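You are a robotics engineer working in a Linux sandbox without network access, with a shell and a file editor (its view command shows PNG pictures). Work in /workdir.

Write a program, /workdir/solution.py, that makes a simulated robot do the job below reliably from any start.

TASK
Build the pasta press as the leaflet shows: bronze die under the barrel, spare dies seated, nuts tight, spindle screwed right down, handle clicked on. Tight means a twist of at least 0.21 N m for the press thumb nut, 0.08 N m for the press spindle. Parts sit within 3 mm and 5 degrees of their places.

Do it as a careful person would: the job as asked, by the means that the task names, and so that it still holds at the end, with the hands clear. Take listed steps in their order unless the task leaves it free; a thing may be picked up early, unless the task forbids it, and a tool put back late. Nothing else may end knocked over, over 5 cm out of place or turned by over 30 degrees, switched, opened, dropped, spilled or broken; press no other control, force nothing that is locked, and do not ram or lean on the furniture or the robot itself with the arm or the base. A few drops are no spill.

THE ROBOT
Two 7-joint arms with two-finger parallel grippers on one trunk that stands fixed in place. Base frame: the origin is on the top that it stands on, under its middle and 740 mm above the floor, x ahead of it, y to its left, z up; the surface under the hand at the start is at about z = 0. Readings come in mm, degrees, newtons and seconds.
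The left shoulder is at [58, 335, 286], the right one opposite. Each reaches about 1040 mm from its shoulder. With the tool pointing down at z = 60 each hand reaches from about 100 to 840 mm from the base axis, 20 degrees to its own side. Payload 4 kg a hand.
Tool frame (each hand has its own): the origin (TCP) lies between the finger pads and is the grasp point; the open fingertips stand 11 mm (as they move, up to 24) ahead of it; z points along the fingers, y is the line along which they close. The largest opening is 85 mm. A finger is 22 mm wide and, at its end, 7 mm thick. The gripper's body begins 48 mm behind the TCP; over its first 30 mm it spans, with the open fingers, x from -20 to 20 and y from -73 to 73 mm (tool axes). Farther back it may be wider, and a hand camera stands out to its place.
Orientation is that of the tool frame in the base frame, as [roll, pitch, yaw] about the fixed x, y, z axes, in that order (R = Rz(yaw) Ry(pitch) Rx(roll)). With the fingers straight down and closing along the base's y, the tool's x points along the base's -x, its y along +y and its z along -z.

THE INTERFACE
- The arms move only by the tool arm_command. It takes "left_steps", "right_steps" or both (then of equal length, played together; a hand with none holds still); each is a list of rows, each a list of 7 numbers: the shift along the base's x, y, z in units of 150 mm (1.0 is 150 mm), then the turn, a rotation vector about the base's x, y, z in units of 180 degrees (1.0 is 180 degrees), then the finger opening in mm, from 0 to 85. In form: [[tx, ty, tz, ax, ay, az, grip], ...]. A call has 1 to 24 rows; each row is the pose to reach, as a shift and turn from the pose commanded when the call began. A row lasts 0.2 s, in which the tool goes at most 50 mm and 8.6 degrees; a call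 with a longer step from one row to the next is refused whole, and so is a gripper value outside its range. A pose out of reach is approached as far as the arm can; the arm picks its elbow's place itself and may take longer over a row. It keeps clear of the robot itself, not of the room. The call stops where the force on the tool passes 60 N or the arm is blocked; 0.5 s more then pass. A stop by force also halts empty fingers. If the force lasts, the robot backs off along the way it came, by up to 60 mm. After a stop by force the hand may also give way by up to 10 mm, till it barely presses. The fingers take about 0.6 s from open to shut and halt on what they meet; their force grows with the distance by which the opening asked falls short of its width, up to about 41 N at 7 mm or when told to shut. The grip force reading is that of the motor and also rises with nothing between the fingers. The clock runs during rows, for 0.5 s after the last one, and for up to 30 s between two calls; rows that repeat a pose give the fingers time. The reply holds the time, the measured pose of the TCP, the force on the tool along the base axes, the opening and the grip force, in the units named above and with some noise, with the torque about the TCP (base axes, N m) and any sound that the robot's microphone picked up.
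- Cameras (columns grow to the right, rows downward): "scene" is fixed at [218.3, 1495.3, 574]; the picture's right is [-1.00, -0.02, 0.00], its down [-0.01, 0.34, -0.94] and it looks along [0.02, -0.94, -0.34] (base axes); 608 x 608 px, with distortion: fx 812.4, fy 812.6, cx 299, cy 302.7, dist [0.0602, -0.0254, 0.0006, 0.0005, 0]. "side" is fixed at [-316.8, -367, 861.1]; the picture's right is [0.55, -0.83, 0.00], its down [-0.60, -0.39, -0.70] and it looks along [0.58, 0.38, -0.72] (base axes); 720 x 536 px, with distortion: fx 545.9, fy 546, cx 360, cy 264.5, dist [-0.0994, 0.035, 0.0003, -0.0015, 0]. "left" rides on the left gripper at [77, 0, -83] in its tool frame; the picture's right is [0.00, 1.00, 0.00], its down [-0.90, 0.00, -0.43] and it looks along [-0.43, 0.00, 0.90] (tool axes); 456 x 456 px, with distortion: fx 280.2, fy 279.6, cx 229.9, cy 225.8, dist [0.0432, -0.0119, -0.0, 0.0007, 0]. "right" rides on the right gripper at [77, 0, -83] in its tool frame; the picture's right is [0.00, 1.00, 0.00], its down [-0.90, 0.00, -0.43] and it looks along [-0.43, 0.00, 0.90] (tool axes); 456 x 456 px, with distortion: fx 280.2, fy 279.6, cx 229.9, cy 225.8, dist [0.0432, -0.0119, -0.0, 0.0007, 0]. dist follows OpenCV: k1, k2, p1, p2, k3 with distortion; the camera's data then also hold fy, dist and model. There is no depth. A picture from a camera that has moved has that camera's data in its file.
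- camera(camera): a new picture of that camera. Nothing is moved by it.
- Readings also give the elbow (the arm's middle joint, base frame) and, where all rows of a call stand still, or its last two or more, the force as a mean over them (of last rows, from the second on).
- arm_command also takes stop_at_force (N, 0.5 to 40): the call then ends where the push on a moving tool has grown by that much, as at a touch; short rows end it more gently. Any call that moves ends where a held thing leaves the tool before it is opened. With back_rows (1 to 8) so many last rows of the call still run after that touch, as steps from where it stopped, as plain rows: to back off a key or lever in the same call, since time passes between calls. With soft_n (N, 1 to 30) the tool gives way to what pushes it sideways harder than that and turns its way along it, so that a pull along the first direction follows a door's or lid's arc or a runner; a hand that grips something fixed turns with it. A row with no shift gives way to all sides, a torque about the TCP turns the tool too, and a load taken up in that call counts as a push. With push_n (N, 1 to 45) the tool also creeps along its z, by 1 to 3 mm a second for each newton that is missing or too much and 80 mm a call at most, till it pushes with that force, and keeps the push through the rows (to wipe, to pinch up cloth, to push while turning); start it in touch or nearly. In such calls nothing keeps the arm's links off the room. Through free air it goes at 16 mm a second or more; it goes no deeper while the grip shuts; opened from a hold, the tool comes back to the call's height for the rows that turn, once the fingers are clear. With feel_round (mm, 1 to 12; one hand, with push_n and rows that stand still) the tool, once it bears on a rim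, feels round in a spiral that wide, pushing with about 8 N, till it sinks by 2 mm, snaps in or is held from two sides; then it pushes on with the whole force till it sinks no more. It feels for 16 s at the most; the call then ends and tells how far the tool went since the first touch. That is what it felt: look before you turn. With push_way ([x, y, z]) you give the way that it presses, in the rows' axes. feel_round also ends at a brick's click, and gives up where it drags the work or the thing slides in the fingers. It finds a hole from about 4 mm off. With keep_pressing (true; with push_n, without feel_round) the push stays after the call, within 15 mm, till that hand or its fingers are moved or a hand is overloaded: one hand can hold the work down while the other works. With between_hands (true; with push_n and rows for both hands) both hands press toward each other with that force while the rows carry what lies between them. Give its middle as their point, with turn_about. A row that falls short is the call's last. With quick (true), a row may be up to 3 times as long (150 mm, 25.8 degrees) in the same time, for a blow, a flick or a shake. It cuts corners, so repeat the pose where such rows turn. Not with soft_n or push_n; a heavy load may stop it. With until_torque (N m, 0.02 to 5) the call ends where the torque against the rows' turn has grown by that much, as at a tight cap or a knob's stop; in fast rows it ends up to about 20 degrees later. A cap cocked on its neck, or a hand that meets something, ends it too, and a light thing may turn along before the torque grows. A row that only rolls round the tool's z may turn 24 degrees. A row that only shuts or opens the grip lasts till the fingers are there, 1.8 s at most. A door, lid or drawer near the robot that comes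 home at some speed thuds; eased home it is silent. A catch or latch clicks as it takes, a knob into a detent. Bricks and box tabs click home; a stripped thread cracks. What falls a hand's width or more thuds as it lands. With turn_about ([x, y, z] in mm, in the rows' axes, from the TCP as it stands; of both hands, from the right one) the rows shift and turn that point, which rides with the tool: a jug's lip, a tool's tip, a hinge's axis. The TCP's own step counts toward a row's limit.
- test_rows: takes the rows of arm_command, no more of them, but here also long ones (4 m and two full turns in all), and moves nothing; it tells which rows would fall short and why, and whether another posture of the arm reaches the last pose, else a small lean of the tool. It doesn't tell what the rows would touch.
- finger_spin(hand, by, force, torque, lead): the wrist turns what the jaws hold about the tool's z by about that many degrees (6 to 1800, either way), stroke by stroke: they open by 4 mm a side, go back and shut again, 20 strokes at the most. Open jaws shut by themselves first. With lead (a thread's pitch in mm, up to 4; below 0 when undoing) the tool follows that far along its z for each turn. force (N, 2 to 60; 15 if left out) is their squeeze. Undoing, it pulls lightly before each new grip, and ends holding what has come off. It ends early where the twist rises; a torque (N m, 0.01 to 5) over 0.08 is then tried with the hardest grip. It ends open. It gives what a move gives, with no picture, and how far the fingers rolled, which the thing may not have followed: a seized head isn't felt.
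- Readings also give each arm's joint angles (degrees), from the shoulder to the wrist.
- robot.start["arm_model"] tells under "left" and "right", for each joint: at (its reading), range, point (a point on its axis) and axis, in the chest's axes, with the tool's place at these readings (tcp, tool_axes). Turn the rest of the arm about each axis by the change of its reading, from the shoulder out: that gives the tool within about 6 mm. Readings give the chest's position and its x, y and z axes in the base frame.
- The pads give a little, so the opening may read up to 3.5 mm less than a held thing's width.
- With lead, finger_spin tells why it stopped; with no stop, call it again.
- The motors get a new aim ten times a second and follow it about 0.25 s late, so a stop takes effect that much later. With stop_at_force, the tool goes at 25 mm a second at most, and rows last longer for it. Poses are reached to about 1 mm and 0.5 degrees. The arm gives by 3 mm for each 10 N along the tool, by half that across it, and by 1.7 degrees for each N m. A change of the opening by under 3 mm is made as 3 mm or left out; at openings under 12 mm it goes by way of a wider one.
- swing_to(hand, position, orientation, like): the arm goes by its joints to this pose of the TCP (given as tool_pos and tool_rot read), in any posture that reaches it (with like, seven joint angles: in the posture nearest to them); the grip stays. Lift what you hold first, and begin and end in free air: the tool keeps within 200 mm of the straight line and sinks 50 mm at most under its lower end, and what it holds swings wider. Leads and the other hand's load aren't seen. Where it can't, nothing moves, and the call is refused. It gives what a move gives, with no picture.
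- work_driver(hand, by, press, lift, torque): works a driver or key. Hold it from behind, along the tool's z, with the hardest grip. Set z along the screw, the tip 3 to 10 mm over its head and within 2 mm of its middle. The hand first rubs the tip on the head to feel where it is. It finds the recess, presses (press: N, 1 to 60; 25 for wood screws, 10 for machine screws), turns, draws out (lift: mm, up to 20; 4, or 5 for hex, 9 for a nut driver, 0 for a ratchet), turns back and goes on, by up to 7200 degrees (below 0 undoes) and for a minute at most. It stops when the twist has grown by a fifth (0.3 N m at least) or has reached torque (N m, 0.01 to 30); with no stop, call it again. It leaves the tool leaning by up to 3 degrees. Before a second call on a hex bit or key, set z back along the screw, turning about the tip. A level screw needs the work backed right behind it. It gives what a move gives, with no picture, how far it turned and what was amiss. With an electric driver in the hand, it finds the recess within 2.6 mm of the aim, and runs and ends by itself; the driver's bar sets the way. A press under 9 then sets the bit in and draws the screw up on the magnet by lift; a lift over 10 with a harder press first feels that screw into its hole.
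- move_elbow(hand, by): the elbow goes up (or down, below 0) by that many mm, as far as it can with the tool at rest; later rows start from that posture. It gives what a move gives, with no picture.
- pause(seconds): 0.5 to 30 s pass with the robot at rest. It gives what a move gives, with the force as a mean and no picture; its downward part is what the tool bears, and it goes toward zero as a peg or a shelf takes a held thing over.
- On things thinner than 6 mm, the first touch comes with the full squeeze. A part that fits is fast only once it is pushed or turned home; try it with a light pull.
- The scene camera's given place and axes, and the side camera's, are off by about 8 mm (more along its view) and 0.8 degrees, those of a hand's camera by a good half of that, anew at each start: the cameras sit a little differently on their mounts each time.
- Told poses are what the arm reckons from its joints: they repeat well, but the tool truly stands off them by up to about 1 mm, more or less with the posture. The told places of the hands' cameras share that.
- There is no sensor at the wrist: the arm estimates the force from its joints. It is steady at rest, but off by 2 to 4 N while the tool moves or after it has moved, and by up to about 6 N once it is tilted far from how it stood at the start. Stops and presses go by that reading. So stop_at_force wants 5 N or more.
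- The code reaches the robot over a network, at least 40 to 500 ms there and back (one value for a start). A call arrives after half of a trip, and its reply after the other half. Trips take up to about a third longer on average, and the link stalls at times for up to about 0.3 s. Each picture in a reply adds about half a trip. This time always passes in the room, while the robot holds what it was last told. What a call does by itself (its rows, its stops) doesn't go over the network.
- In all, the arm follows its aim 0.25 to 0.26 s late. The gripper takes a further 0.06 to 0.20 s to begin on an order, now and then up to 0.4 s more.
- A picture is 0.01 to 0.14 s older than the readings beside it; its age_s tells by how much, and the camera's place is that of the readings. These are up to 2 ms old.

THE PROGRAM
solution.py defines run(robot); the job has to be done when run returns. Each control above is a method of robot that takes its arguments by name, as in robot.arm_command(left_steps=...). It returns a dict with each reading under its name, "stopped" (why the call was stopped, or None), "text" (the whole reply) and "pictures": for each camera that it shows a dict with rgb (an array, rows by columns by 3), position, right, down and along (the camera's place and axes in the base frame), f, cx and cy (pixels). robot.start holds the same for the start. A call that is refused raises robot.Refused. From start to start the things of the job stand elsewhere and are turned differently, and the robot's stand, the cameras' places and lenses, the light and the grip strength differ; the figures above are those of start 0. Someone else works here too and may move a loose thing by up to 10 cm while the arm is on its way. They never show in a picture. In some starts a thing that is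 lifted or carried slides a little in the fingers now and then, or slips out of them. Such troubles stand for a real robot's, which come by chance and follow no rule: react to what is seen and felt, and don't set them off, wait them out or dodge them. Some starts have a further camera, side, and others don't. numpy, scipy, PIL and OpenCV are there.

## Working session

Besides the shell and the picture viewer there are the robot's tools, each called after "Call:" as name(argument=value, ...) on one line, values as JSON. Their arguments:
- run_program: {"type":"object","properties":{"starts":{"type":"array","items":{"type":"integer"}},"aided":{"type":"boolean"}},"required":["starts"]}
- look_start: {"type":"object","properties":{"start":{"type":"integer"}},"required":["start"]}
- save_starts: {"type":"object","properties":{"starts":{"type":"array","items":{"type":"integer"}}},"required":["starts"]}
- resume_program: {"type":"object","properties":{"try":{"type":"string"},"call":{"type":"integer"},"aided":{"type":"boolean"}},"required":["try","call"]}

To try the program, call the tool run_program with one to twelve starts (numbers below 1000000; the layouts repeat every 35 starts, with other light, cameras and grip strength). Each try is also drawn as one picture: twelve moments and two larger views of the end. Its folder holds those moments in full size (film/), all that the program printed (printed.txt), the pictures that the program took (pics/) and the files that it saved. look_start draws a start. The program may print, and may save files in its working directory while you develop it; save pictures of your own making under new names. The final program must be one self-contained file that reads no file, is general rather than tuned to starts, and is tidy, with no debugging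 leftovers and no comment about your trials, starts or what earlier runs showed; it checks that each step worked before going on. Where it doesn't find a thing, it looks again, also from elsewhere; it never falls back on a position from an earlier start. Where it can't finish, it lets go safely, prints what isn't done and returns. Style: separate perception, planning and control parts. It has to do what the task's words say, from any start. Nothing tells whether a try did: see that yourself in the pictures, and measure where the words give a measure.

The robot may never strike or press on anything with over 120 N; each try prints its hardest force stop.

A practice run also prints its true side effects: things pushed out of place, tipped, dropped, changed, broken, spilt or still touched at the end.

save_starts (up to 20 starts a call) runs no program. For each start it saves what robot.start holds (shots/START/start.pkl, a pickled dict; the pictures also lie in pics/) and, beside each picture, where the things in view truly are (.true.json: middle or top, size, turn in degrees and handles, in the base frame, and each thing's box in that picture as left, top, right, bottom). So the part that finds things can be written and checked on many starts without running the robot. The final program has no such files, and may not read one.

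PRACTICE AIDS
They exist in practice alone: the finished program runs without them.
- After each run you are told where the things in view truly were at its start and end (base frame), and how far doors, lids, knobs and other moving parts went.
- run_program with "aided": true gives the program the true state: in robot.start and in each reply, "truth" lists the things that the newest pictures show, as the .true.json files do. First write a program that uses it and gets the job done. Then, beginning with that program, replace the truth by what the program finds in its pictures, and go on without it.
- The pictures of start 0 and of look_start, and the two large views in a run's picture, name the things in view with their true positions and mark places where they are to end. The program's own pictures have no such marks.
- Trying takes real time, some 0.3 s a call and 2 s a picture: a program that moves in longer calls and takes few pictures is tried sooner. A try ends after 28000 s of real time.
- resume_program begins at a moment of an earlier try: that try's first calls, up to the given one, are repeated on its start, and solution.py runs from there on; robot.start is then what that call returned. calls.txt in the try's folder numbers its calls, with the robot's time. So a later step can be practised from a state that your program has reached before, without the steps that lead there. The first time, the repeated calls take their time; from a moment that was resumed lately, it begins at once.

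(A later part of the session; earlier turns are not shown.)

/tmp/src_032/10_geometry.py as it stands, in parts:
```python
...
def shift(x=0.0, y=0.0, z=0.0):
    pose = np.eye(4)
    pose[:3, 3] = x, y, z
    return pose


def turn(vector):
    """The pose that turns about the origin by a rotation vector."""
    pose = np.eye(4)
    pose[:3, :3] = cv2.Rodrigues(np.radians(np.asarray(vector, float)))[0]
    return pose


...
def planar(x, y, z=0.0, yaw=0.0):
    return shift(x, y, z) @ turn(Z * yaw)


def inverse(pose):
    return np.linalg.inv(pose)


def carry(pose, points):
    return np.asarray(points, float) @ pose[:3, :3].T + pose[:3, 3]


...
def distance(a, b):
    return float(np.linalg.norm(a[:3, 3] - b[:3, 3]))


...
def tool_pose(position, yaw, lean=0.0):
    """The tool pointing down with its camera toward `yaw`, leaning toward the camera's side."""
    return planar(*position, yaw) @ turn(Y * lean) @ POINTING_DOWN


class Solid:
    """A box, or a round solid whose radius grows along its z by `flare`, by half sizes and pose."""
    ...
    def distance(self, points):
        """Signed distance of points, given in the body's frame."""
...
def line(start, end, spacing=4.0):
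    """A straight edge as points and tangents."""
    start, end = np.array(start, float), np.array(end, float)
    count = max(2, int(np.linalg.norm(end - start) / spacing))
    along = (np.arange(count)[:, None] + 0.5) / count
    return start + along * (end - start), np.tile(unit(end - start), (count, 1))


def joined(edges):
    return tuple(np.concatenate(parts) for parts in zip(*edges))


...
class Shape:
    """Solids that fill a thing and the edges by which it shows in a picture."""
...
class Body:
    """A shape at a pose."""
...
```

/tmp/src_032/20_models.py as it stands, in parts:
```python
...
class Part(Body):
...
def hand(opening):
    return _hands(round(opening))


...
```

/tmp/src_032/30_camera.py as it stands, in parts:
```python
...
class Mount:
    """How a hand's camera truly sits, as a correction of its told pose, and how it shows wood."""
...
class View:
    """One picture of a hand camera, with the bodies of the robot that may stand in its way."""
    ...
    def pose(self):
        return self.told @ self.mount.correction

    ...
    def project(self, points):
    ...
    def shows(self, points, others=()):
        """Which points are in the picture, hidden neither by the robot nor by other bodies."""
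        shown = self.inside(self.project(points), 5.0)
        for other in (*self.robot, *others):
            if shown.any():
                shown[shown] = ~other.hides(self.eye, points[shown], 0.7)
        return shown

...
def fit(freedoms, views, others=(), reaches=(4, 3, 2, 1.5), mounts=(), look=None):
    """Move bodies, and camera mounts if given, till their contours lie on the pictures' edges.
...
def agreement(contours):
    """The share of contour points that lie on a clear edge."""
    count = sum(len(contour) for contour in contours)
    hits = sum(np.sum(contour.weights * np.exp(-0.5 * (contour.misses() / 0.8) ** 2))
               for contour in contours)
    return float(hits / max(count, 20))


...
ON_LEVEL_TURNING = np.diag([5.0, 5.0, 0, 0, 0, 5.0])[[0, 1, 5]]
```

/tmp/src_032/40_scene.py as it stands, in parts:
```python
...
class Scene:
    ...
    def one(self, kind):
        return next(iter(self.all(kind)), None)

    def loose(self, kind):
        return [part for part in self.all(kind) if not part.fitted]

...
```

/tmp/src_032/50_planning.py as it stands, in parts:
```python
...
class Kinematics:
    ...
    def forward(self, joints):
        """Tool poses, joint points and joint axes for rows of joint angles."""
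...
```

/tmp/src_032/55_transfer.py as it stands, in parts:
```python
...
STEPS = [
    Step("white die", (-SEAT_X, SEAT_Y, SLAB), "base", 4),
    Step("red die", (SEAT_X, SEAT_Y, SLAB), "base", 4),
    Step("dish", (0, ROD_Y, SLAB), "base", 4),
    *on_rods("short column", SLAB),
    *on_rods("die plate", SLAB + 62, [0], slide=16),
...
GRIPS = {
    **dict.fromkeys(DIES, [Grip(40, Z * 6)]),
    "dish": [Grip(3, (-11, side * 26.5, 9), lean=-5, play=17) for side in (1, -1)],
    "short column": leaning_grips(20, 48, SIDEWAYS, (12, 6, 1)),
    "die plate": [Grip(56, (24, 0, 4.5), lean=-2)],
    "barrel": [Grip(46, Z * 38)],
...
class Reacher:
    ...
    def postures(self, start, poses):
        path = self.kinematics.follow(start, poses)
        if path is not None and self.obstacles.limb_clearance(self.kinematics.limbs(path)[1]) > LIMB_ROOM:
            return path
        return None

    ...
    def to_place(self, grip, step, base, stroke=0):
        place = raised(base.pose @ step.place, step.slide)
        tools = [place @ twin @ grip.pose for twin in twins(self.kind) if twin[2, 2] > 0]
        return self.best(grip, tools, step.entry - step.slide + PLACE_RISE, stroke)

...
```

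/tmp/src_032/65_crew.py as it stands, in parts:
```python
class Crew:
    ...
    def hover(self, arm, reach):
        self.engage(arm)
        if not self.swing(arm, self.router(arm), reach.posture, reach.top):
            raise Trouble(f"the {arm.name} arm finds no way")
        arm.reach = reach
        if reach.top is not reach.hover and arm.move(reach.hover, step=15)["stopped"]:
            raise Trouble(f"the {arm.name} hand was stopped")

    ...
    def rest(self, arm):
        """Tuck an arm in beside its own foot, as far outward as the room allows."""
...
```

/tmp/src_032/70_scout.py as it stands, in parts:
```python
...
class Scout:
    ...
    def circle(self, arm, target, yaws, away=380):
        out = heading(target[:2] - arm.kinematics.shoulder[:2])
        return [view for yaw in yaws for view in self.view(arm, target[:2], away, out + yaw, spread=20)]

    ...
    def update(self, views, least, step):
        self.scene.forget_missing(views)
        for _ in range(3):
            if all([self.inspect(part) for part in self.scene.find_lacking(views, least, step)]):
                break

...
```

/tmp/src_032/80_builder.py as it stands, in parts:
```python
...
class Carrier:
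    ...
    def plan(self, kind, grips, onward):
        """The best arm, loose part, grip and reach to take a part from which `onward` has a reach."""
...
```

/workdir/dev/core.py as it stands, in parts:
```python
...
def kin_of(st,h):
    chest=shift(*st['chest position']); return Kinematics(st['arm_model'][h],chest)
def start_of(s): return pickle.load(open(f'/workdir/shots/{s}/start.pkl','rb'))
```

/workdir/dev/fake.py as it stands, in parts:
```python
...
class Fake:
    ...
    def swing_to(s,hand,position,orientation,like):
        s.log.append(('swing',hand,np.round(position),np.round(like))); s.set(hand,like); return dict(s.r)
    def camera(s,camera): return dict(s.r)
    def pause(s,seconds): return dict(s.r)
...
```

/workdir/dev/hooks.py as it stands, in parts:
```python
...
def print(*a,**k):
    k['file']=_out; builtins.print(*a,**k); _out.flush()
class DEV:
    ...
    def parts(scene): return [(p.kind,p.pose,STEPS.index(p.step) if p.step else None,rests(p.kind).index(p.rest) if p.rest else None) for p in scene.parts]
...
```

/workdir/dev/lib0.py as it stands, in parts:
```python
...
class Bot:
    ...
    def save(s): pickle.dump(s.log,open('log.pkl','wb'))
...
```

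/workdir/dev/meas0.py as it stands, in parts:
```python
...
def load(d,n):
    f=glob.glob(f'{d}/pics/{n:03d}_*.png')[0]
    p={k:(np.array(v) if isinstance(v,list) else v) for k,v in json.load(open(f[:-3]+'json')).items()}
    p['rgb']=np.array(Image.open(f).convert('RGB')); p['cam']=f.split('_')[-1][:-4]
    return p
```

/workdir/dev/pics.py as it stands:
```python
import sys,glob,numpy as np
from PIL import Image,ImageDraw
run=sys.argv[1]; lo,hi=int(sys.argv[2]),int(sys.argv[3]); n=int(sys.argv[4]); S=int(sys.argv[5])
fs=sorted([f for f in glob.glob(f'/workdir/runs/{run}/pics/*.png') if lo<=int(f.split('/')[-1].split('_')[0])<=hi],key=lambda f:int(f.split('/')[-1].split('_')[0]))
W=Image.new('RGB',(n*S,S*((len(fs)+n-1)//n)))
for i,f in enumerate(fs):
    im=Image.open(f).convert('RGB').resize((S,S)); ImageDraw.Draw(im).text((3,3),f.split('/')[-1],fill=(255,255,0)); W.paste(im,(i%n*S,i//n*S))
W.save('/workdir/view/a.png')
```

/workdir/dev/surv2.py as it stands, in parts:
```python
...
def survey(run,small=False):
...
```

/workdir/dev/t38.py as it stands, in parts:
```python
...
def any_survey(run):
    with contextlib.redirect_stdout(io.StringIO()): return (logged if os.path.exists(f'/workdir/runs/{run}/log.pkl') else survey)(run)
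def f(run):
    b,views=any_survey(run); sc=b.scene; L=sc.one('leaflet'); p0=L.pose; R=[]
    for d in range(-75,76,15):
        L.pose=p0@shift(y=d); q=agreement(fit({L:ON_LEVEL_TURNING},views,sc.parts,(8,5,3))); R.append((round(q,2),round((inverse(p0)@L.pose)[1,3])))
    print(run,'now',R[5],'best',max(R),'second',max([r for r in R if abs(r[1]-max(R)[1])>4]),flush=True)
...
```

View /workdir/view/a.png

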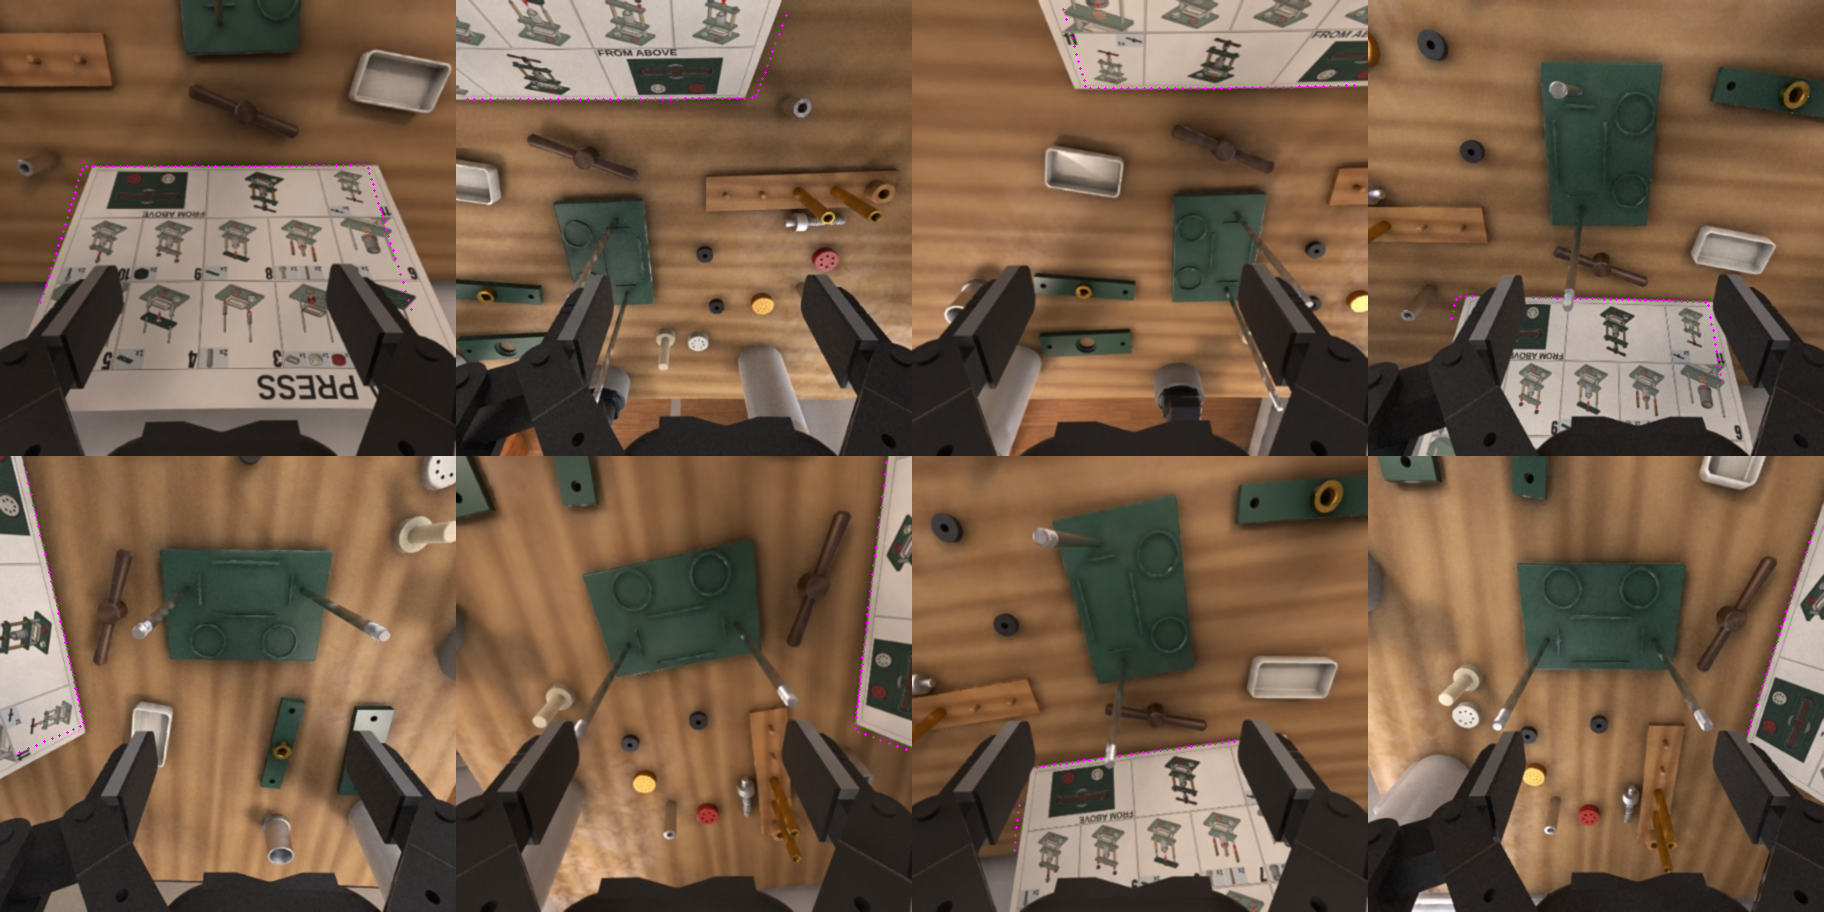

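```bash
cd /workdir && sed -n 175,326p src/55_transfer.py; cat > dev/t40.py <<'EOF'
exec(open('/workdir/dev/surv2.py').read().split("if __name__==")[0])
b,views=survey('032_start115',True); sc=b.scene; L=sc.one('leaflet'); p0=L.pose
T=Part('leaflet',p0@shift(y=14)); fit({T:ON_LEVEL_TURNING},views,sc.parts[1:],(4,3)); print('true',T.pose[:2,3].round())
for st in STEPS[:15]:
    p=sc.loose(st.kind)[0]; p.pose=sc.one('base').pose@st.place; p.step=st
fk=b.crew.link.robot
for a in b.crew.arms:
    side=1 if a.name=='left' else -1
    fk.set(a.name,a.kinematics.postures([shift(*a.kinematics.shoulder[:2])@planar(0,0,685,side*30)@shift(230)@tool_pose(-355*Z,0)])[0])
b.crew.link.readings.update(fk.r)
for a in b.crew.arms: a.aim=a.pose; a.grip(42); b.crew.rest(a)
b.crew.working={b.crew.right}; fk.log=[]
arm,part,grip,reach=b.carrier.plan('handle',GRIPS['handle'],b.carrier.to_place(STEPS[15]))
j0=arm.joints; b.crew.hover(arm,reach); print(fk.log, reach.top[:3,3],reach.hover[:3,3], carry(reach.hover,[77,0,-83]))
way=[j0]+[e[3] for e in fk.log if e[1]==arm.name]
pickle.dump((way,p0,T.pose),open('/tmp/way115.pkl','wb'))
for a,c in zip(way,way[1:]):
    for t in arm.kinematics.forward(np.linspace(a,c,21))[0]:
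        H=Body(hand(42).whole,t); print(t[:3,3].round(),round(H.distance(L.points).min()),round(H.distance(T.points).min()),end=' | ')
    print()
EOF
python3 dev/t40.py
```

```text
        return tips + upper

    def postures(self, start, poses):
        path = self.kinematics.follow(start, poses)
        if path is not None and self.obstacles.limb_clearance(self.kinematics.limbs(path)[1]) > LIMB_ROOM:
            return path
        return None

    def heighten(self, reach, grip):
        """Begin a reach where the hand and the part are well clear of everything."""
        load = SHAPES[self.kind], inverse(grip.pose)
        router = Router(self.kinematics, self.obstacles, grip.opening, load)
        for height in range(0, 240, 20):
            top = raised(reach.hover, height)
            if not self.room(grip, top, [0]):
                return
            if router.clearance(top, MARGIN) >= MARGIN:
                path = self.postures(reach.posture, straight(reach.hover, top, 30))
                if path is not None:
                    reach.top, reach.posture = top, path[-1]
                return

    def rolls(self, grip, tool, stroke):
        """The poses of a roll by a stroke; None if the hand lacks the room for it."""
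        poses = [tool @ turn(Z * angle) for angle in np.linspace(0, stroke, stroke // 10 + 1)[1:]]
        roomy = all(self.obstacles.clearance(hand(grip.opening).upper, pose, 16) >= 16 for pose in poses)
        return poses if roomy else None

    def best(self, grip, tools, rise, stroke=0):
        """The reach to one of the tool poses with the most room and the least strain, or None."""
        tools = [tool for tool in tools if carry(tool, hand(grip.width).whole.hull)[:, 2].min() > 1.2]
        hovers, options = [raised(tool, rise) for tool in tools], []
        for twist in TWISTS if tools else ():
            low, high = np.split(self.kinematics.postures(tools + hovers, twist), 2)
            strain = self.kinematics.strain(low) + self.kinematics.strain(high) + abs(twist) / 12
            options += [(strain[i], i, high[i]) for i in np.nonzero(np.abs(low - high).max(axis=1) < 70)[0]]
        best, rooms = None, {}
        for strain, i, posture in sorted(options, key=lambda option: option[0]):
            if best and best.merit > 17 - strain:
                break
            if i not in rooms:
                rooms[i] = self.room(grip, tools[i], np.linspace(0, rise, 2 + int(rise / 18)))
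            if not rooms[i] or (best and rooms[i] - strain <= best.merit):
                continue
            down, roll = [hovers[i]] + straight(hovers[i], tools[i], 30), self.rolls(grip, tools[i], stroke)
            if roll is not None and self.postures(posture, down + roll) is not None:
                best = Reach(tools[i], hovers[i], posture, rooms[i] - strain)
        if best:
            self.heighten(best, grip)
        return best

    def to_part(self, grip, pose):
        """The reach to the part as it lies, or is to lie, on the table."""
        tools = [pose @ twin @ grip.pose for twin in twins(self.kind)]
        tools = [tool for tool in tools if abs(tool[2, 1]) < 0.3 and tool[2, 2] < -0.4]
        most_level = min((abs(tool[2, 1]) for tool in tools), default=0)
        return self.best(grip, [tool for tool in tools if abs(tool[2, 1]) < most_level + 0.1], PICK_RISE)

    def to_place(self, grip, step, base, stroke=0):
        place = raised(base.pose @ step.place, step.slide)
        tools = [place @ twin @ grip.pose for twin in twins(self.kind) if twin[2, 2] > 0]
        return self.best(grip, tools, step.entry - step.slide + PLACE_RISE, stroke)

    def along_tool(self, tool):
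        """The reach to a tool pose in free air, along the tool's own z."""
        hover = tool @ shift(z=-PICK_RISE)
        for twist in TWISTS:
            (posture,) = self.kinematics.postures([hover], twist)
            if not np.isnan(posture[0]) and self.postures(posture, straight(hover, tool, 30)) is not None:
                return Reach(tool, hover, posture)
        return None

    def to_top(self, part):
        """The reach that sets the shut fingertips on the top of a part, near its middle."""
        points = part.points
        points = points[points[:, 2] > points[:, 2].max() - 2]
        top = points[np.linalg.norm(points - part.middle, axis=1).argmin()]
        tools = [Grip(0, top, lean=lean, yaw=yaw).pose for lean in (0, 25) for yaw in range(0, 360, 30)]
        return self.best(SHUT, tools, PICK_RISE)

    def way_out(self, part, reach, goal):
        """The shift by which the fingertips can draw a part farthest into the open, or None."""
        def room(offset):
            return self.obstacles.clearance(part.shape, moved(part.pose, offset), 30)

        options = []
        for angle in range(0, 360, 20):
            offset = carry(turn(Z * angle), DRAW * X)
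            tools = straight(reach.tool, moved(reach.tool, offset))
            if min(room(offset * share) for share in (0.25, 0.5, 1)) > min(room(0 * offset) - 1, 3) and \
                    all(self.room(SHUT, tool, [0, 35, 70]) for tool in tools) and \
                    self.postures(reach.posture, straight(reach.top, reach.tool, 30) + tools) is not None:
                options.append((room(offset) - np.linalg.norm(part.middle + offset - goal) / 4, offset))
        return max(options, key=lambda option: option[0])[1] if options else None


def laid_rest(kind):
    """The way in which a part is put down."""
    return RESTS[kind][0]


def free_spots(scene, part, shoulder):
    """Other poses on the open table at which an arm may leave a part, roomy and near ones first."""
    grid = level_grid(np.arange(200, 600, 20), np.arange(scene.right_wall + 150, 500, 20), 0).reshape(-1, 3)
    from_feet = np.hypot(grid[:, 0] - shoulder[0], np.abs(grid[:, 1]) - abs(shoulder[1]))
    from_arm, away = (np.linalg.norm(grid[:, :2] - point[:2], axis=1) for point in (shoulder, part.middle))
    fair = (from_feet > 310) & (from_arm < 700) & (away > 50)
    grid, away, rest = grid[fair], away[fair], laid_rest(part.kind)
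    others = spatial.cKDTree(np.vstack([body.points[:, :2] for body in scene.bodies if body is not part]))
    poses = [turn(Z * yaw) @ rest.pose for yaw in range(0, rest.turns, 60)]
    outlines = [np.unique(carry(pose, part.shape.points)[:, :2].round(-1), axis=0) for pose in poses]
    rooms = np.array([others.query(grid[:, None, :2] + outline, distance_upper_bound=80)[0].min(axis=1)
                      for outline in outlines]).clip(0, 80)
    chosen = []
    for index in np.argsort(away / 15 - rooms.max(axis=0)):
        if len(chosen) < 6 and all(np.linalg.norm(grid[index] - grid[other]) > 80 for other in chosen):
            chosen.append(index)
    return [moved(poses[i], grid[index]) for index in chosen
            for i in np.argsort(-rooms[:, index]) if rooms[i, index] > 15]


def counter_grips(kind, pose, width):
    """How a second hand can take a part from the first: grips, and its tool in the first's frame."""
    first, options = hand(width).whole, []
    for grip, twin in itertools.product(GRIPS[kind][:2], twins(kind)):
        tool = pose @ twin @ grip.pose
        if tool[2, 2] < 0.4:
            way = [(grip.width, 0)] + [(grip.opening, back) for back in (0, 20, 45)]
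            gap = min(first.distance(carry(tool @ shift(z=-back), hand(opening).whole.points)).min()
                      for opening, back in way)
            options.append((gap, grip, tool))
    return [option[1:] for option in sorted(options, key=lambda option: -option[0])[:4] if option[0] > 2]


def meeting_poses(giver, taker, counters):
    """Level tool poses for one arm at which the other can meet it, the easiest first.

    The arms are given by their routers, the other's tool by its poses in the first one's frame.
    """
    across = unit(taker.kinematics.shoulder - giver.kinematics.shoulder)
    spots = itertools.product((300, 380, 460), (-130, 0, 130), (250, 340, 430, 500), (-25, 0, 25))
    tools = [planar(*spot) @ turn(swing_between(Z, across)) @ turn(Z * roll)
             for spot in spots for roll in range(0, 360, 45)]
    cost = giver.kinematics.strain(giver.kinematics.postures(tools)) + [tool[2, 3] / 50 for tool in tools]
    options = []
    for counter in counters:
        postures = taker.kinematics.postures([tool @ counter @ shift(z=-PICK_RISE / 2) for tool in tools])
        options += [option for option in zip(cost + taker.kinematics.strain(postures), tools, postures)
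                    if np.isfinite(option[0])]
    options.sort(key=lambda option: option[0])
    roomy = (tool for _, tool, posture in options if taker.roomy(posture) and giver.clearance(tool, 30) >= 30)
    return list(itertools.islice(roomy, 12))
032_start115 walls -697.0 770.0 (array([561., -66.]), 0.0, '->', array([568., -64.]), -0.0, 'score 0.50 q 0.69')
true [568. -52.]
  plan left 36.0 cost 0.0 [  40.   46.   -0.   76.   -0.   58. -110.]
[('swing', 'right', array([ 173., -534.,  330.]), array([-61., -10.,   0., 111.,   0.,  79.,   1.])), ('swing', 'left', array([476., 401., 261.]), array([-10.,  18.,  -0.,  94.,  -0.,  68., -55.])), ('swing', 'left', array([493., -38., 102.]), array([  40.,   46.,   -0.,   76.,   -0.,   58., -110.]))] [492.82140196 -37.61922455 101.63729981] [492.82140196 -37.61922455 101.63729981] [520.03304541  34.41220235 184.63729981]
[179. 533. 330.] 599 591 | [192. 536. 329.] 590 583 | [207. 538. 327.] 582 574 | [222. 539. 325.] 572 564 | [237. 539. 323.] 562 554 | [252. 538. 321.] 551 543 | [268. 536. 319.] 539 531 | [284. 533. 316.] 526 518 | [299. 530. 313.] 513 504 | [315. 525. 310.] 499 490 | [331. 519. 306.] 484 475 | [347. 512. 303.] 468 460 | [363. 504. 299.] 452 443 | [379. 495. 295.] 435 426 | [394. 484. 290.] 418 409 | [409. 473. 285.] 399 390 | [423. 461. 281.] 381 371 | [437. 448. 275.] 361 352 | [451. 433. 270.] 341 332 | [463. 418. 264.] 321 312 | [475. 402. 259.] 300 291 | 
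[475. 402. 259.] 300 291 | [487. 385. 253.] 279 270 | [497. 367. 247.] 258 249 | [507. 348. 240.] 236 228 | [516. 329. 234.] 215 207 | [523. 308. 227.] 194 186 | [530. 288. 220.] 173 166 | [536. 266. 213.] 153 146 | [540. 244. 206.] 134 128 | [543. 221. 198.] 116 111 | [546. 199. 190.] 101 98 | [546. 175. 182.] 89 87 | [546. 152. 174.] 81 81 | [544. 128. 166.] 78 78 | [541. 104. 157.] 75 75 | [537.  80. 148.] 73 73 | [531.  56. 139.] 72 72 | [524.  33. 130.] 73 73 | [516.   9. 121.] 74 74 | [506. -14. 112.] 76 76 | [495. -37. 102.] 79 79 | 
```

```bash
cd /workdir && cat > solution.py <<'EOF'
import numpy as np
from scipy.spatial.transform import Rotation
def run(robot):
    s=robot.start
    for k in ('time_s','left_tool_pos','left_tool_rot','left_joint angles','left_finger_gap','right_tool_pos','right_joint angles','stopped'): print(k,s.get(k))
    robot.camera(camera='scene'); robot.camera(camera='side')
    R=np.array([[0.361,0.9326,0],[0.9326,-0.361,0],[0,0,-1]]).T
    r=robot.swing_to(hand='left',position=[493.,-37.6,101.6],orientation=[float(a) for a in Rotation.from_matrix(R).as_euler('xyz',degrees=True)],like=[40.,46.,0.,76.,0.,58.,-110.])
    print(r['text'])
    robot.camera(camera='scene'); robot.camera(camera='side'); robot.pause(seconds=1.5); robot.camera(camera='side'); robot.camera(camera='left')
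EOF
```

```text
(no output)
```

Call:
resume_program(try="032_start115", call=847)

```text
start 115: the program ran to its end; ended at 1935 s after 8 calls; force stops 0; side effects: none; picture: runs/034_start115/film.png
truly, at the start (base frame, mm): pasta press base middle [325.0, -45.0, 110.0], turned -179.0 degrees; catch dish middle [462.0, 156.0, 12.0], turned -100.0 degrees; white die middle [124.0, -199.0, 8.0], turned 81.0 degrees; red die middle [316.0, -415.0, 8.0], turned -111.0 degrees; short press column middle [557.0, -316.0, 31.0], turned 63.0 degrees; long press column middle [438.0, -349.0, 60.0], turned -89.0 degrees; short press column middle [252.0, -386.0, 31.0], turned -26.0 degrees; long press column middle [439.0, -404.0, 60.0], turned -89.0 degrees; die plate middle [114.0, 185.0, 6.0], turned -88.0 degrees; bronze die middle [219.0, -318.0, 8.0], turned 26.0 degrees; press barrel middle [240.0, 365.0, 32.0], turned -165.0 degrees; press piston middle [136.0, -135.0, 38.0], turned 74.0 degrees; press bridge middle [251.0, 176.0, 11.0], turned -96.0 degrees; press thumb nut middle [328.0, -210.0, 8.0], turned -61.0 degrees; press thumb nut middle [215.0, -233.0, 8.0], turned -37.0 degrees; press spindle middle [389.0, -382.0, 12.0], turned -29.0 degrees
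truly, at the end (base frame, mm): pasta press base middle [325.0, -46.0, 110.0], turned -179.0 degrees; catch dish middle [326.0, -70.0, 28.0], turned 2.0 degrees; white die middle [373.0, -3.0, 24.0], turned 172.0 degrees; red die middle [275.0, -5.0, 24.0], turned -97.0 degrees; short press column middle [254.0, -72.0, 47.0], turned -84.0 degrees; long press column middle [254.0, -72.0, 140.0], turned -26.0 degrees; short press column middle [398.0, -69.0, 47.0], turned -55.0 degrees; long press column middle [398.0, -69.0, 140.0], turned 167.0 degrees; die plate middle [327.0, -70.0, 84.0], turned 2.0 degrees; press barrel middle [325.0, -70.0, 122.0], turned -29.0 degrees; press piston middle [325.0, -70.0, 137.0], turned 107.0 degrees; press bridge middle [325.0, -71.0, 201.0], turned 1.0 degrees; press thumb nut middle [254.0, -72.0, 209.0], turned -99.0 degrees; press thumb nut middle [398.0, -69.0, 209.0], turned -55.0 degrees; press spindle middle [325.0, -71.0, 223.0], turned 165.0 degrees; press handle middle [487.0, -43.0, 15.0], turned -121.0 degrees
time_s 1928.2
left_tool_pos [685.0, 438.4, 331.9]
left_tool_rot [149.1, -22.3, 70.6]
left_joint angles [-6.5, 20.7, 3.1, 88.2, 2.5, 33.8, -57.0]
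left_finger_gap 41.8
right_tool_pos [173.2, -534.5, 329.8]
right_joint angles [-62.2, -10.1, -0.9, 111.2, 0.0, 79.0, 1.4]
stopped None
time_s: 1932.0
left_tool_pos: [492.6, -38.2, 101.0]
left_tool_rot: [180.0, 0.0, 68.6]
left_ft_force: [0.1, 0.5, -1.5]
left_wrist_torque: [0.1, -0.12, 0.0]
left_finger_gap: 41.8
left_finger_force: 0.1
left_joint angles: [40.7, 45.9, 0.9, 76.4, -0.7, 57.7, -108.3]
left_elbow: [292.0, 137.0, 578.9]
right_tool_pos: [173.2, -534.5, 329.8]
right_tool_rot: [179.8, 0.2, -59.9]
right_ft_force: [1.3, 1.2, 1.1]
right_wrist_torque: [-0.25, 0.1, -0.08]
right_finger_gap: 15.8
right_finger_force: 0.1
right_joint angles: [-62.2, -10.1, -0.9, 111.2, 0.0, 79.0, 1.5]
right_elbow: [20.9, -266.9, 700.0]
chest position: [-0.0, -0.0, 285.6]
chest axes: [[1.0, 0.0, 0.0], [0.0, 1.0, 0.0], [0.0, 0.0, 1.0]]
```

```bash
cd /workdir && cp dev/snap/solution_032.py solution.py; ls runs | tail -2; ls runs/033*/pics
```

```text
032_start123
034_start115ls: cannot access 'runs/033*/pics': No such file or directory
```

```bash
cd /workdir && ls runs/034*/pics; cat > /tmp/m.py <<'EOF'
exec(open('/workdir/dev/replay.py').read())
way,p0,pT=pickle.load(open('/tmp/way115.pkl','rb')); k=kin_of(start_of(115),'left'); L,T=Part('leaflet',p0),Part('leaflet',pT)
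a,c=np.array([-6.5, 20.7, 3.1, 88.2, 2.5, 33.8, -57.0]),np.array([40.7, 45.9, 0.9, 76.4, -0.7, 57.7, -108.3])
for t in k.forward(np.linspace(a,c,21))[0]:
    H=Body(hand(42).whole,t); print(t[:3,3].round(),round(H.distance(L.points).min()),round(H.distance(T.points).min()),end=' | ')
EOF
python3 /tmp/m.py; python3 dev/pics.py 034_start115 1 2000 3 530
```

```text
910_scene.json
910_scene.png
911_side.json
911_side.png
913_scene.json
913_scene.png
914_side.json
914_side.png
916_side.json
916_side.png
917_left.json
917_left.png
[685. 439. 332.] 282 271 | [688. 411. 319.] 253 242 | [690. 384. 306.] 224 213 | [691. 357. 293.] 195 183 | [690. 329. 281.] 166 155 | [687. 302. 268.] 137 127 | [683. 275. 256.] 110 99 | [678. 248. 244.] 85 73 | [671. 221. 232.] 59 48 | [662. 196. 220.] 37 29 | [653. 170. 208.] 25 21 | [642. 145. 197.] 21 21 | [630. 121. 185.] 24 24 | [616.  98. 174.] 27 27 | [601.  76. 163.] 32 32 | [586.  54. 152.] 38 38 | [569.  34. 142.] 44 45 | [551.  14. 131.] 52 52 | [533.  -4. 121.] 61 61 | [513. -21. 111.] 70 70 | [493. -38. 101.] 80 80 | 
```

View /workdir/view/a.png

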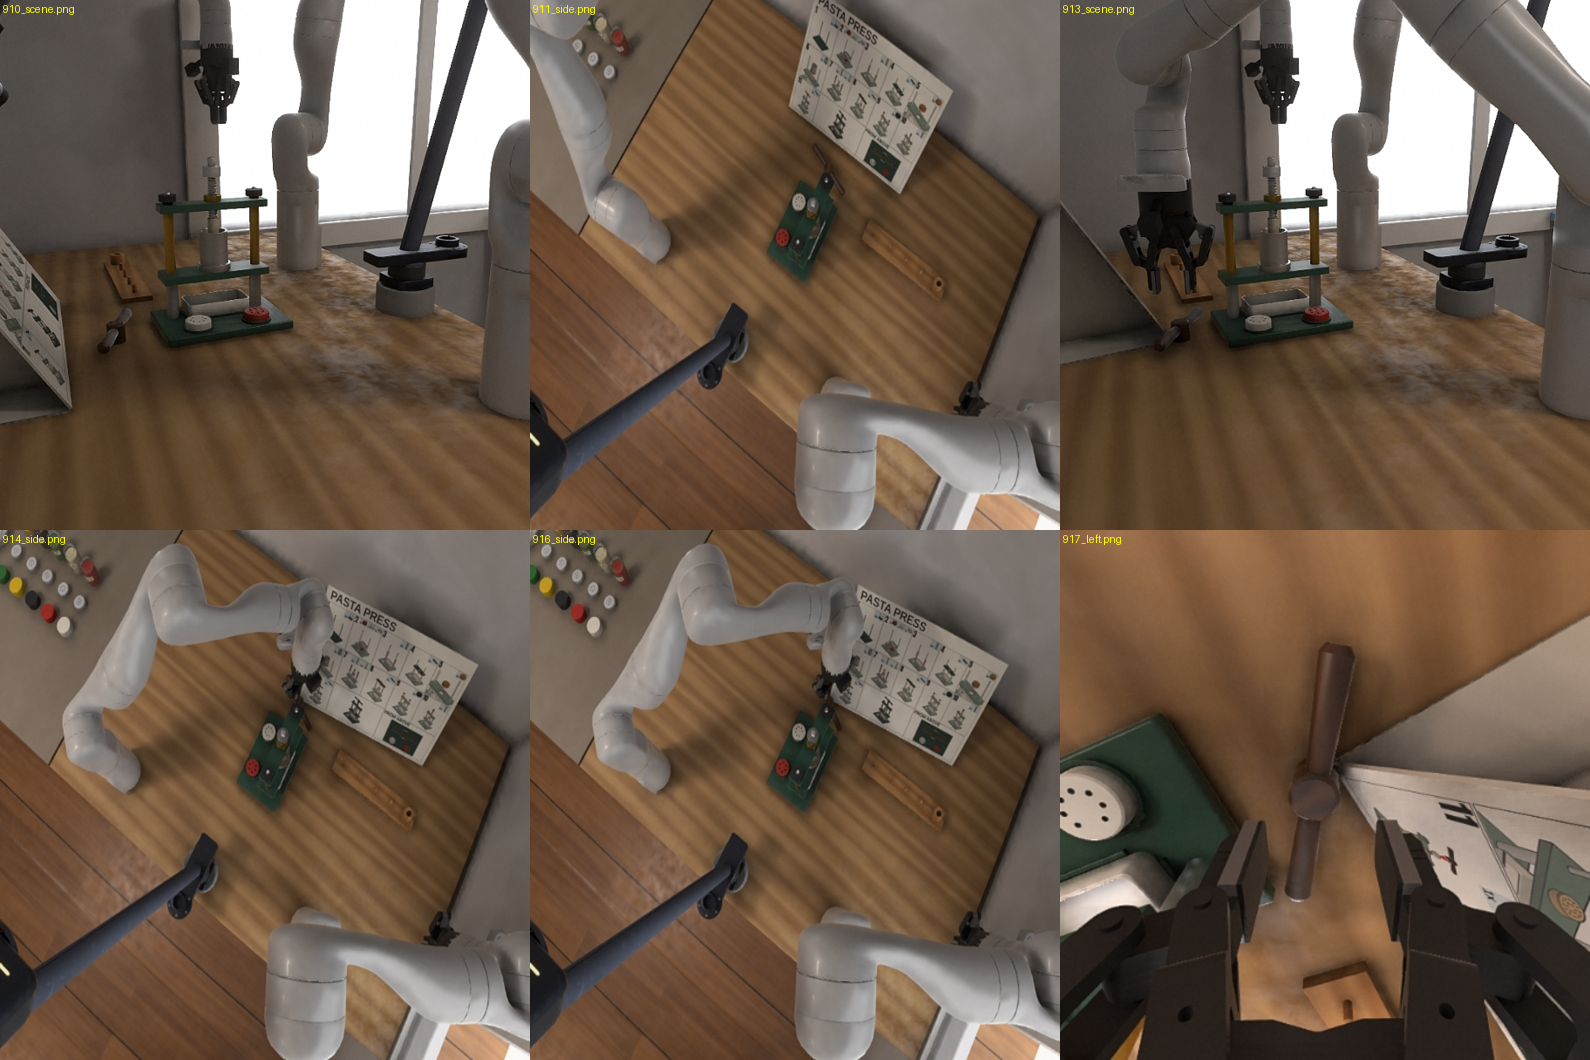

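```bash
cd /workdir && cat > dev/t39.py <<'EOF'
exec(open('/workdir/dev/t38.py').read().split("def f(run)")[0])
rows=[]
for run in sys.argv[1:]:
    b,views=any_survey(run); L=b.scene.one('leaflet')
    if '115' in run: L.pose=L.pose@shift(y=13)
    slope = shift(z=4) @ turn(Y * -53.3); C = carry(slope, [(0, -210, 0), (0, 210, 0), (305, 210, 0), (305, -210, 0)])
    P=carry(L.pose,joined([line(C[i-1],C[i],10) for i in range(4)])[0])
    st=start_of(int(run.split('start')[1]))
    V=sorted(views,key=lambda v:-v.shows(P[-42:]).sum())[:2]+[View(st['pictures'][c],Mount(st['pictures'][c]),[]) for c in ('scene','side') if c in st['pictures']]
    ims=[]
    for v in V:
        im=v.image.clip(0,255).astype(np.uint8).copy()
        for p in v.project(P): cv2.circle(im,tuple(p.round().astype(int)),1,(255,0,255),-1)
        ims.append(cv2.resize(im,(456,456)))
    rows.append(np.hstack(ims+[0*ims[0]]*(4-len(ims))))
Image.fromarray(np.vstack(rows)).save('/workdir/view/a.png')
EOF
python3 dev/t39.py 032_start115 032_start118 032_start121
```

```text
(no output)
```

View /workdir/view/a.png

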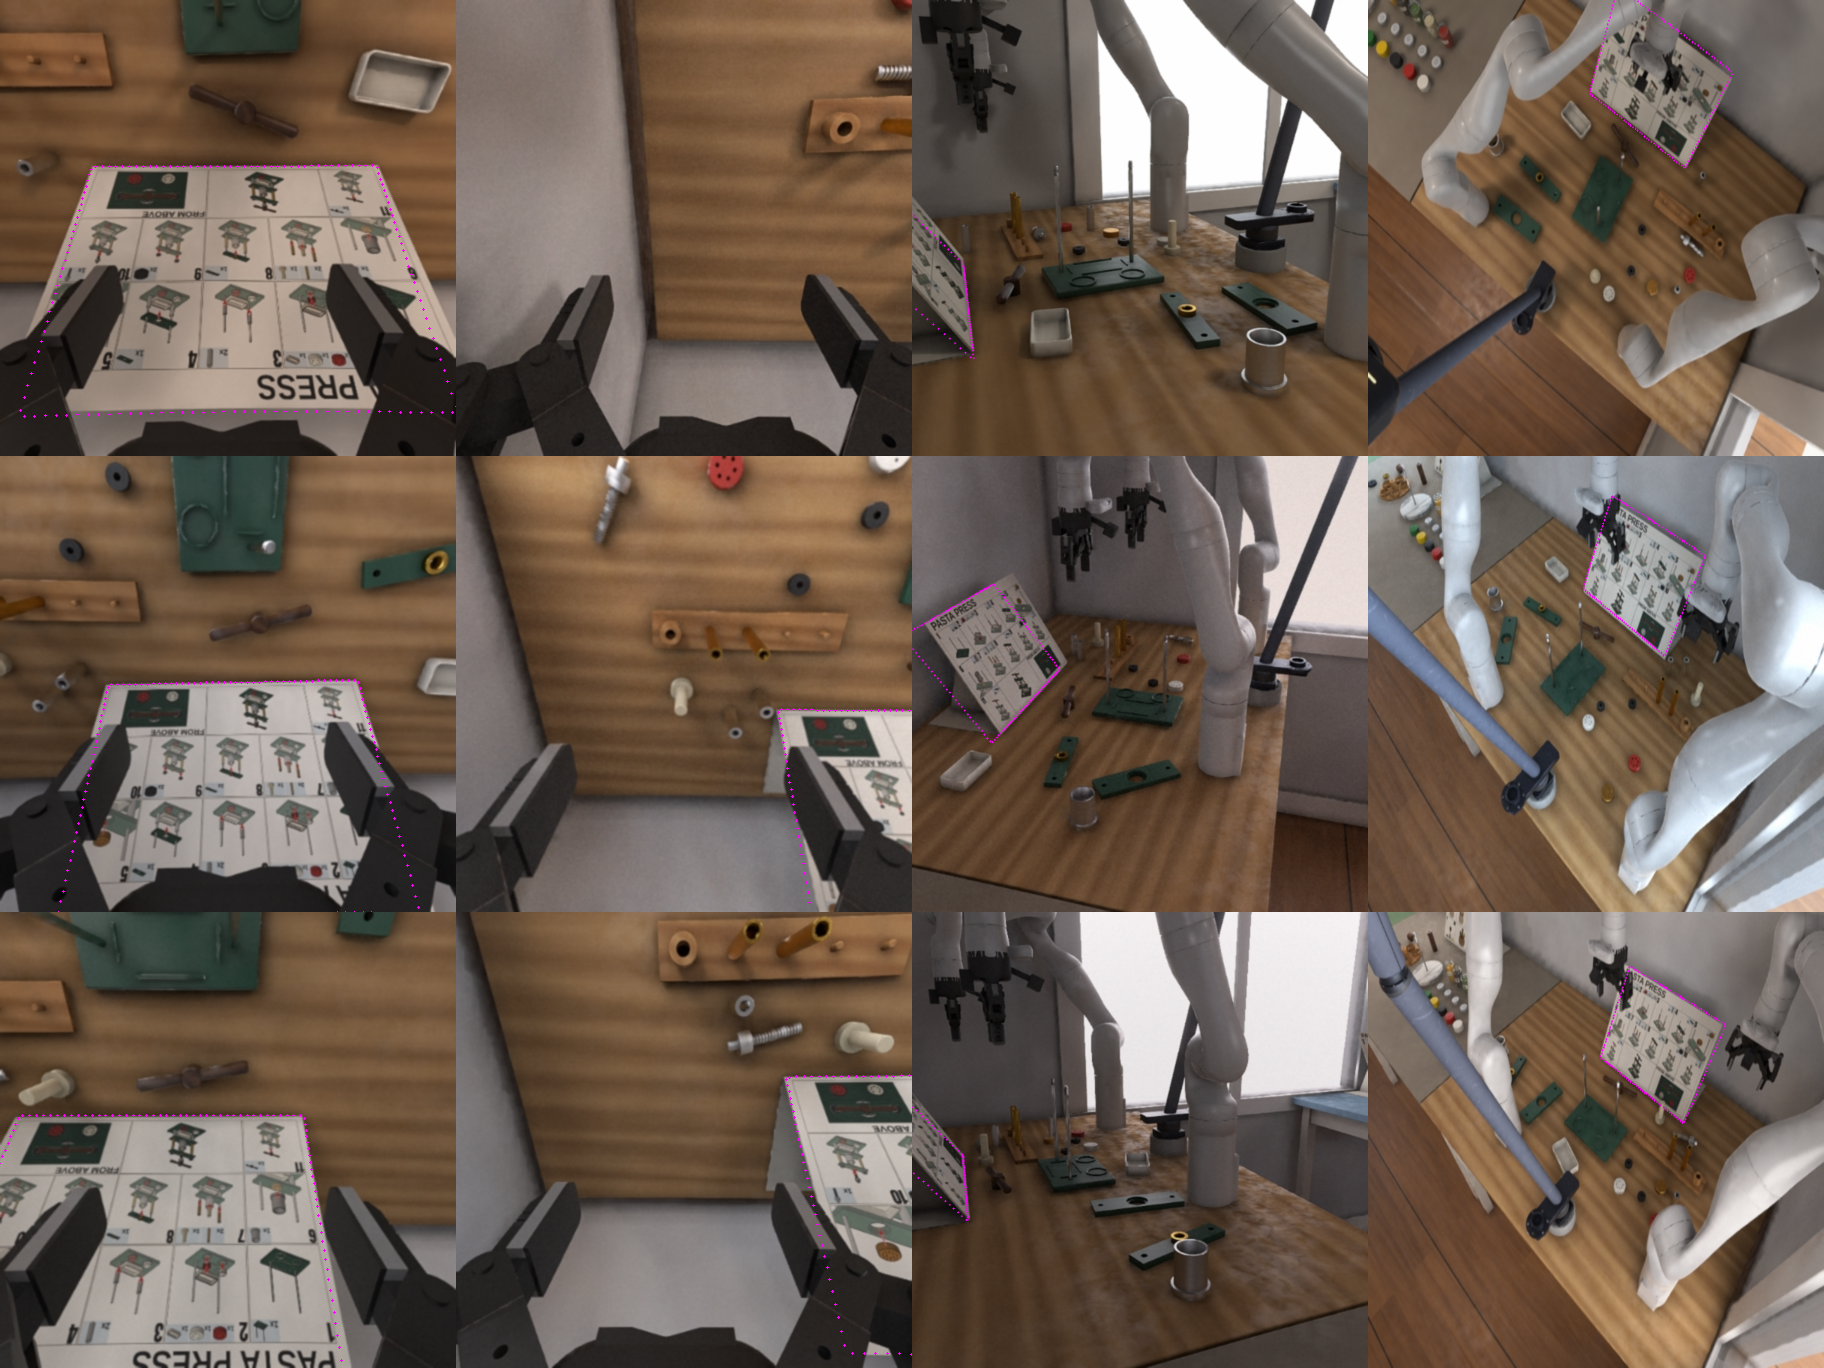

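```bash
cd /workdir && cat > dev/t41.py <<'EOF'
exec(open('/workdir/dev/t38.py').read().split("def f(run)")[0])
def shape(angle,length=297,half=210,z0=4):
    slope = shift(z=z0) @ turn(Y * -angle); c = carry(slope, [(0, -half, 0), (0, half, 0), (length, half, 0), (length, -half, 0)])
    return Shape([Solid(False, (length/2, half, 1), slope @ shift(length/2, 0, -1))],[line(c[i-1],c[i],10) for i in range(4)],spacing=10)
def f(run):
    b,views=any_survey(run); sc=b.scene; L=sc.one('leaflet'); p0=L.pose; out=[]
    for angle in (53,56,58,60,62,64,66):
        L.shape=shape(angle); R=[]
        for d in (-12,0,12):
            L.pose=p0@shift(y=d); fit({L:ON_LEVEL_TURNING},views,sc.parts,(8,5)); q=agreement(fit({L:ON_LEVEL_TURNING},views,sc.parts,(3,2))); R.append((round(q,2),round((inverse(p0)@L.pose)[1,3])))
        out.append((angle,*max(R)))
    print(run,*out,flush=True)
if __name__=='__main__':
    from multiprocessing import Pool
    with Pool(2,maxtasksperchild=1) as P: P.map(f,sys.argv[1:],1)
EOF
time python3 dev/t41.py $(ls runs | grep -E "^(032)") 028_start65 028_start66
```

```text
032_start115 (53, 0.78, 11) (56, 0.78, 13) (58, 0.79, 13) (60, 0.91, 15) (62, 0.85, 15) (64, 0.78, 15) (66, 0.75, 15)
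032_start114 (53, 0.75, 10) (56, 0.76, 8) (58, 0.78, 7) (60, 0.85, 5) (62, 0.84, 4) (64, 0.77, 4) (66, 0.74, 5)
032_start116 (53, 0.82, -1) (56, 0.83, 0) (58, 0.84, 0) (60, 0.88, 1) (62, 0.88, 2) (64, 0.83, 2) (66, 0.8, 3)
032_start117 (53, 0.72, 1) (56, 0.75, 0) (58, 0.78, -1) (60, 0.83, -2) (62, 0.86, -3) (64, 0.79, -3) (66, 0.75, -3)
032_start119 (53, 0.69, 8) (56, 0.72, 6) (58, 0.75, 5) (60, 0.83, 3) (62, 0.81, 2) (64, 0.71, 3) (66, 0.7, 3)
032_start118 (53, 0.78, 2) (56, 0.8, 0) (58, 0.83, -2) (60, 0.9, -3) (62, 0.89, -3) (64, 0.83, -3) (66, 0.79, -3)
032_start121 (53, 0.58, 0) (56, 0.59, -1) (58, 0.62, -2) (60, 0.64, -3) (62, 0.64, -4) (64, 0.61, -5) (66, 0.58, -5)
032_start120 (53, 0.77, -3) (56, 0.78, -3) (58, 0.8, -2) (60, 0.87, -1) (62, 0.86, -1) (64, 0.79, -1) (66, 0.75, -1)
032_start123 (53, 0.77, 4) (56, 0.79, 3) (58, 0.81, 3) (60, 0.87, 1) (62, 0.88, 2) (64, 0.83, 2) (66, 0.79, 2)
032_start122 (53, 0.82, 0) (56, 0.84, -1) (58, 0.87, -2) (60, 0.91, -3) (62, 0.91, -3) (64, 0.85, -4) (66, 0.82, -4)
028_start65 (53, 0.58, 17) (56, 0.59, 19) (58, 0.63, 20) (60, 0.7, 20) (62, 0.66, 20) (64, 0.62, 20) (66, 0.59, 19)
028_start66 (53, 0.54, -15) (56, 0.58, -15) (58, 0.64, -14) (60, 0.7, -13) (62, 0.67, -13) (64, 0.63, -13) (66, 0.59, -12)
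real	2m20.605s
user	4m14.167s
sys	0m4.965s
```

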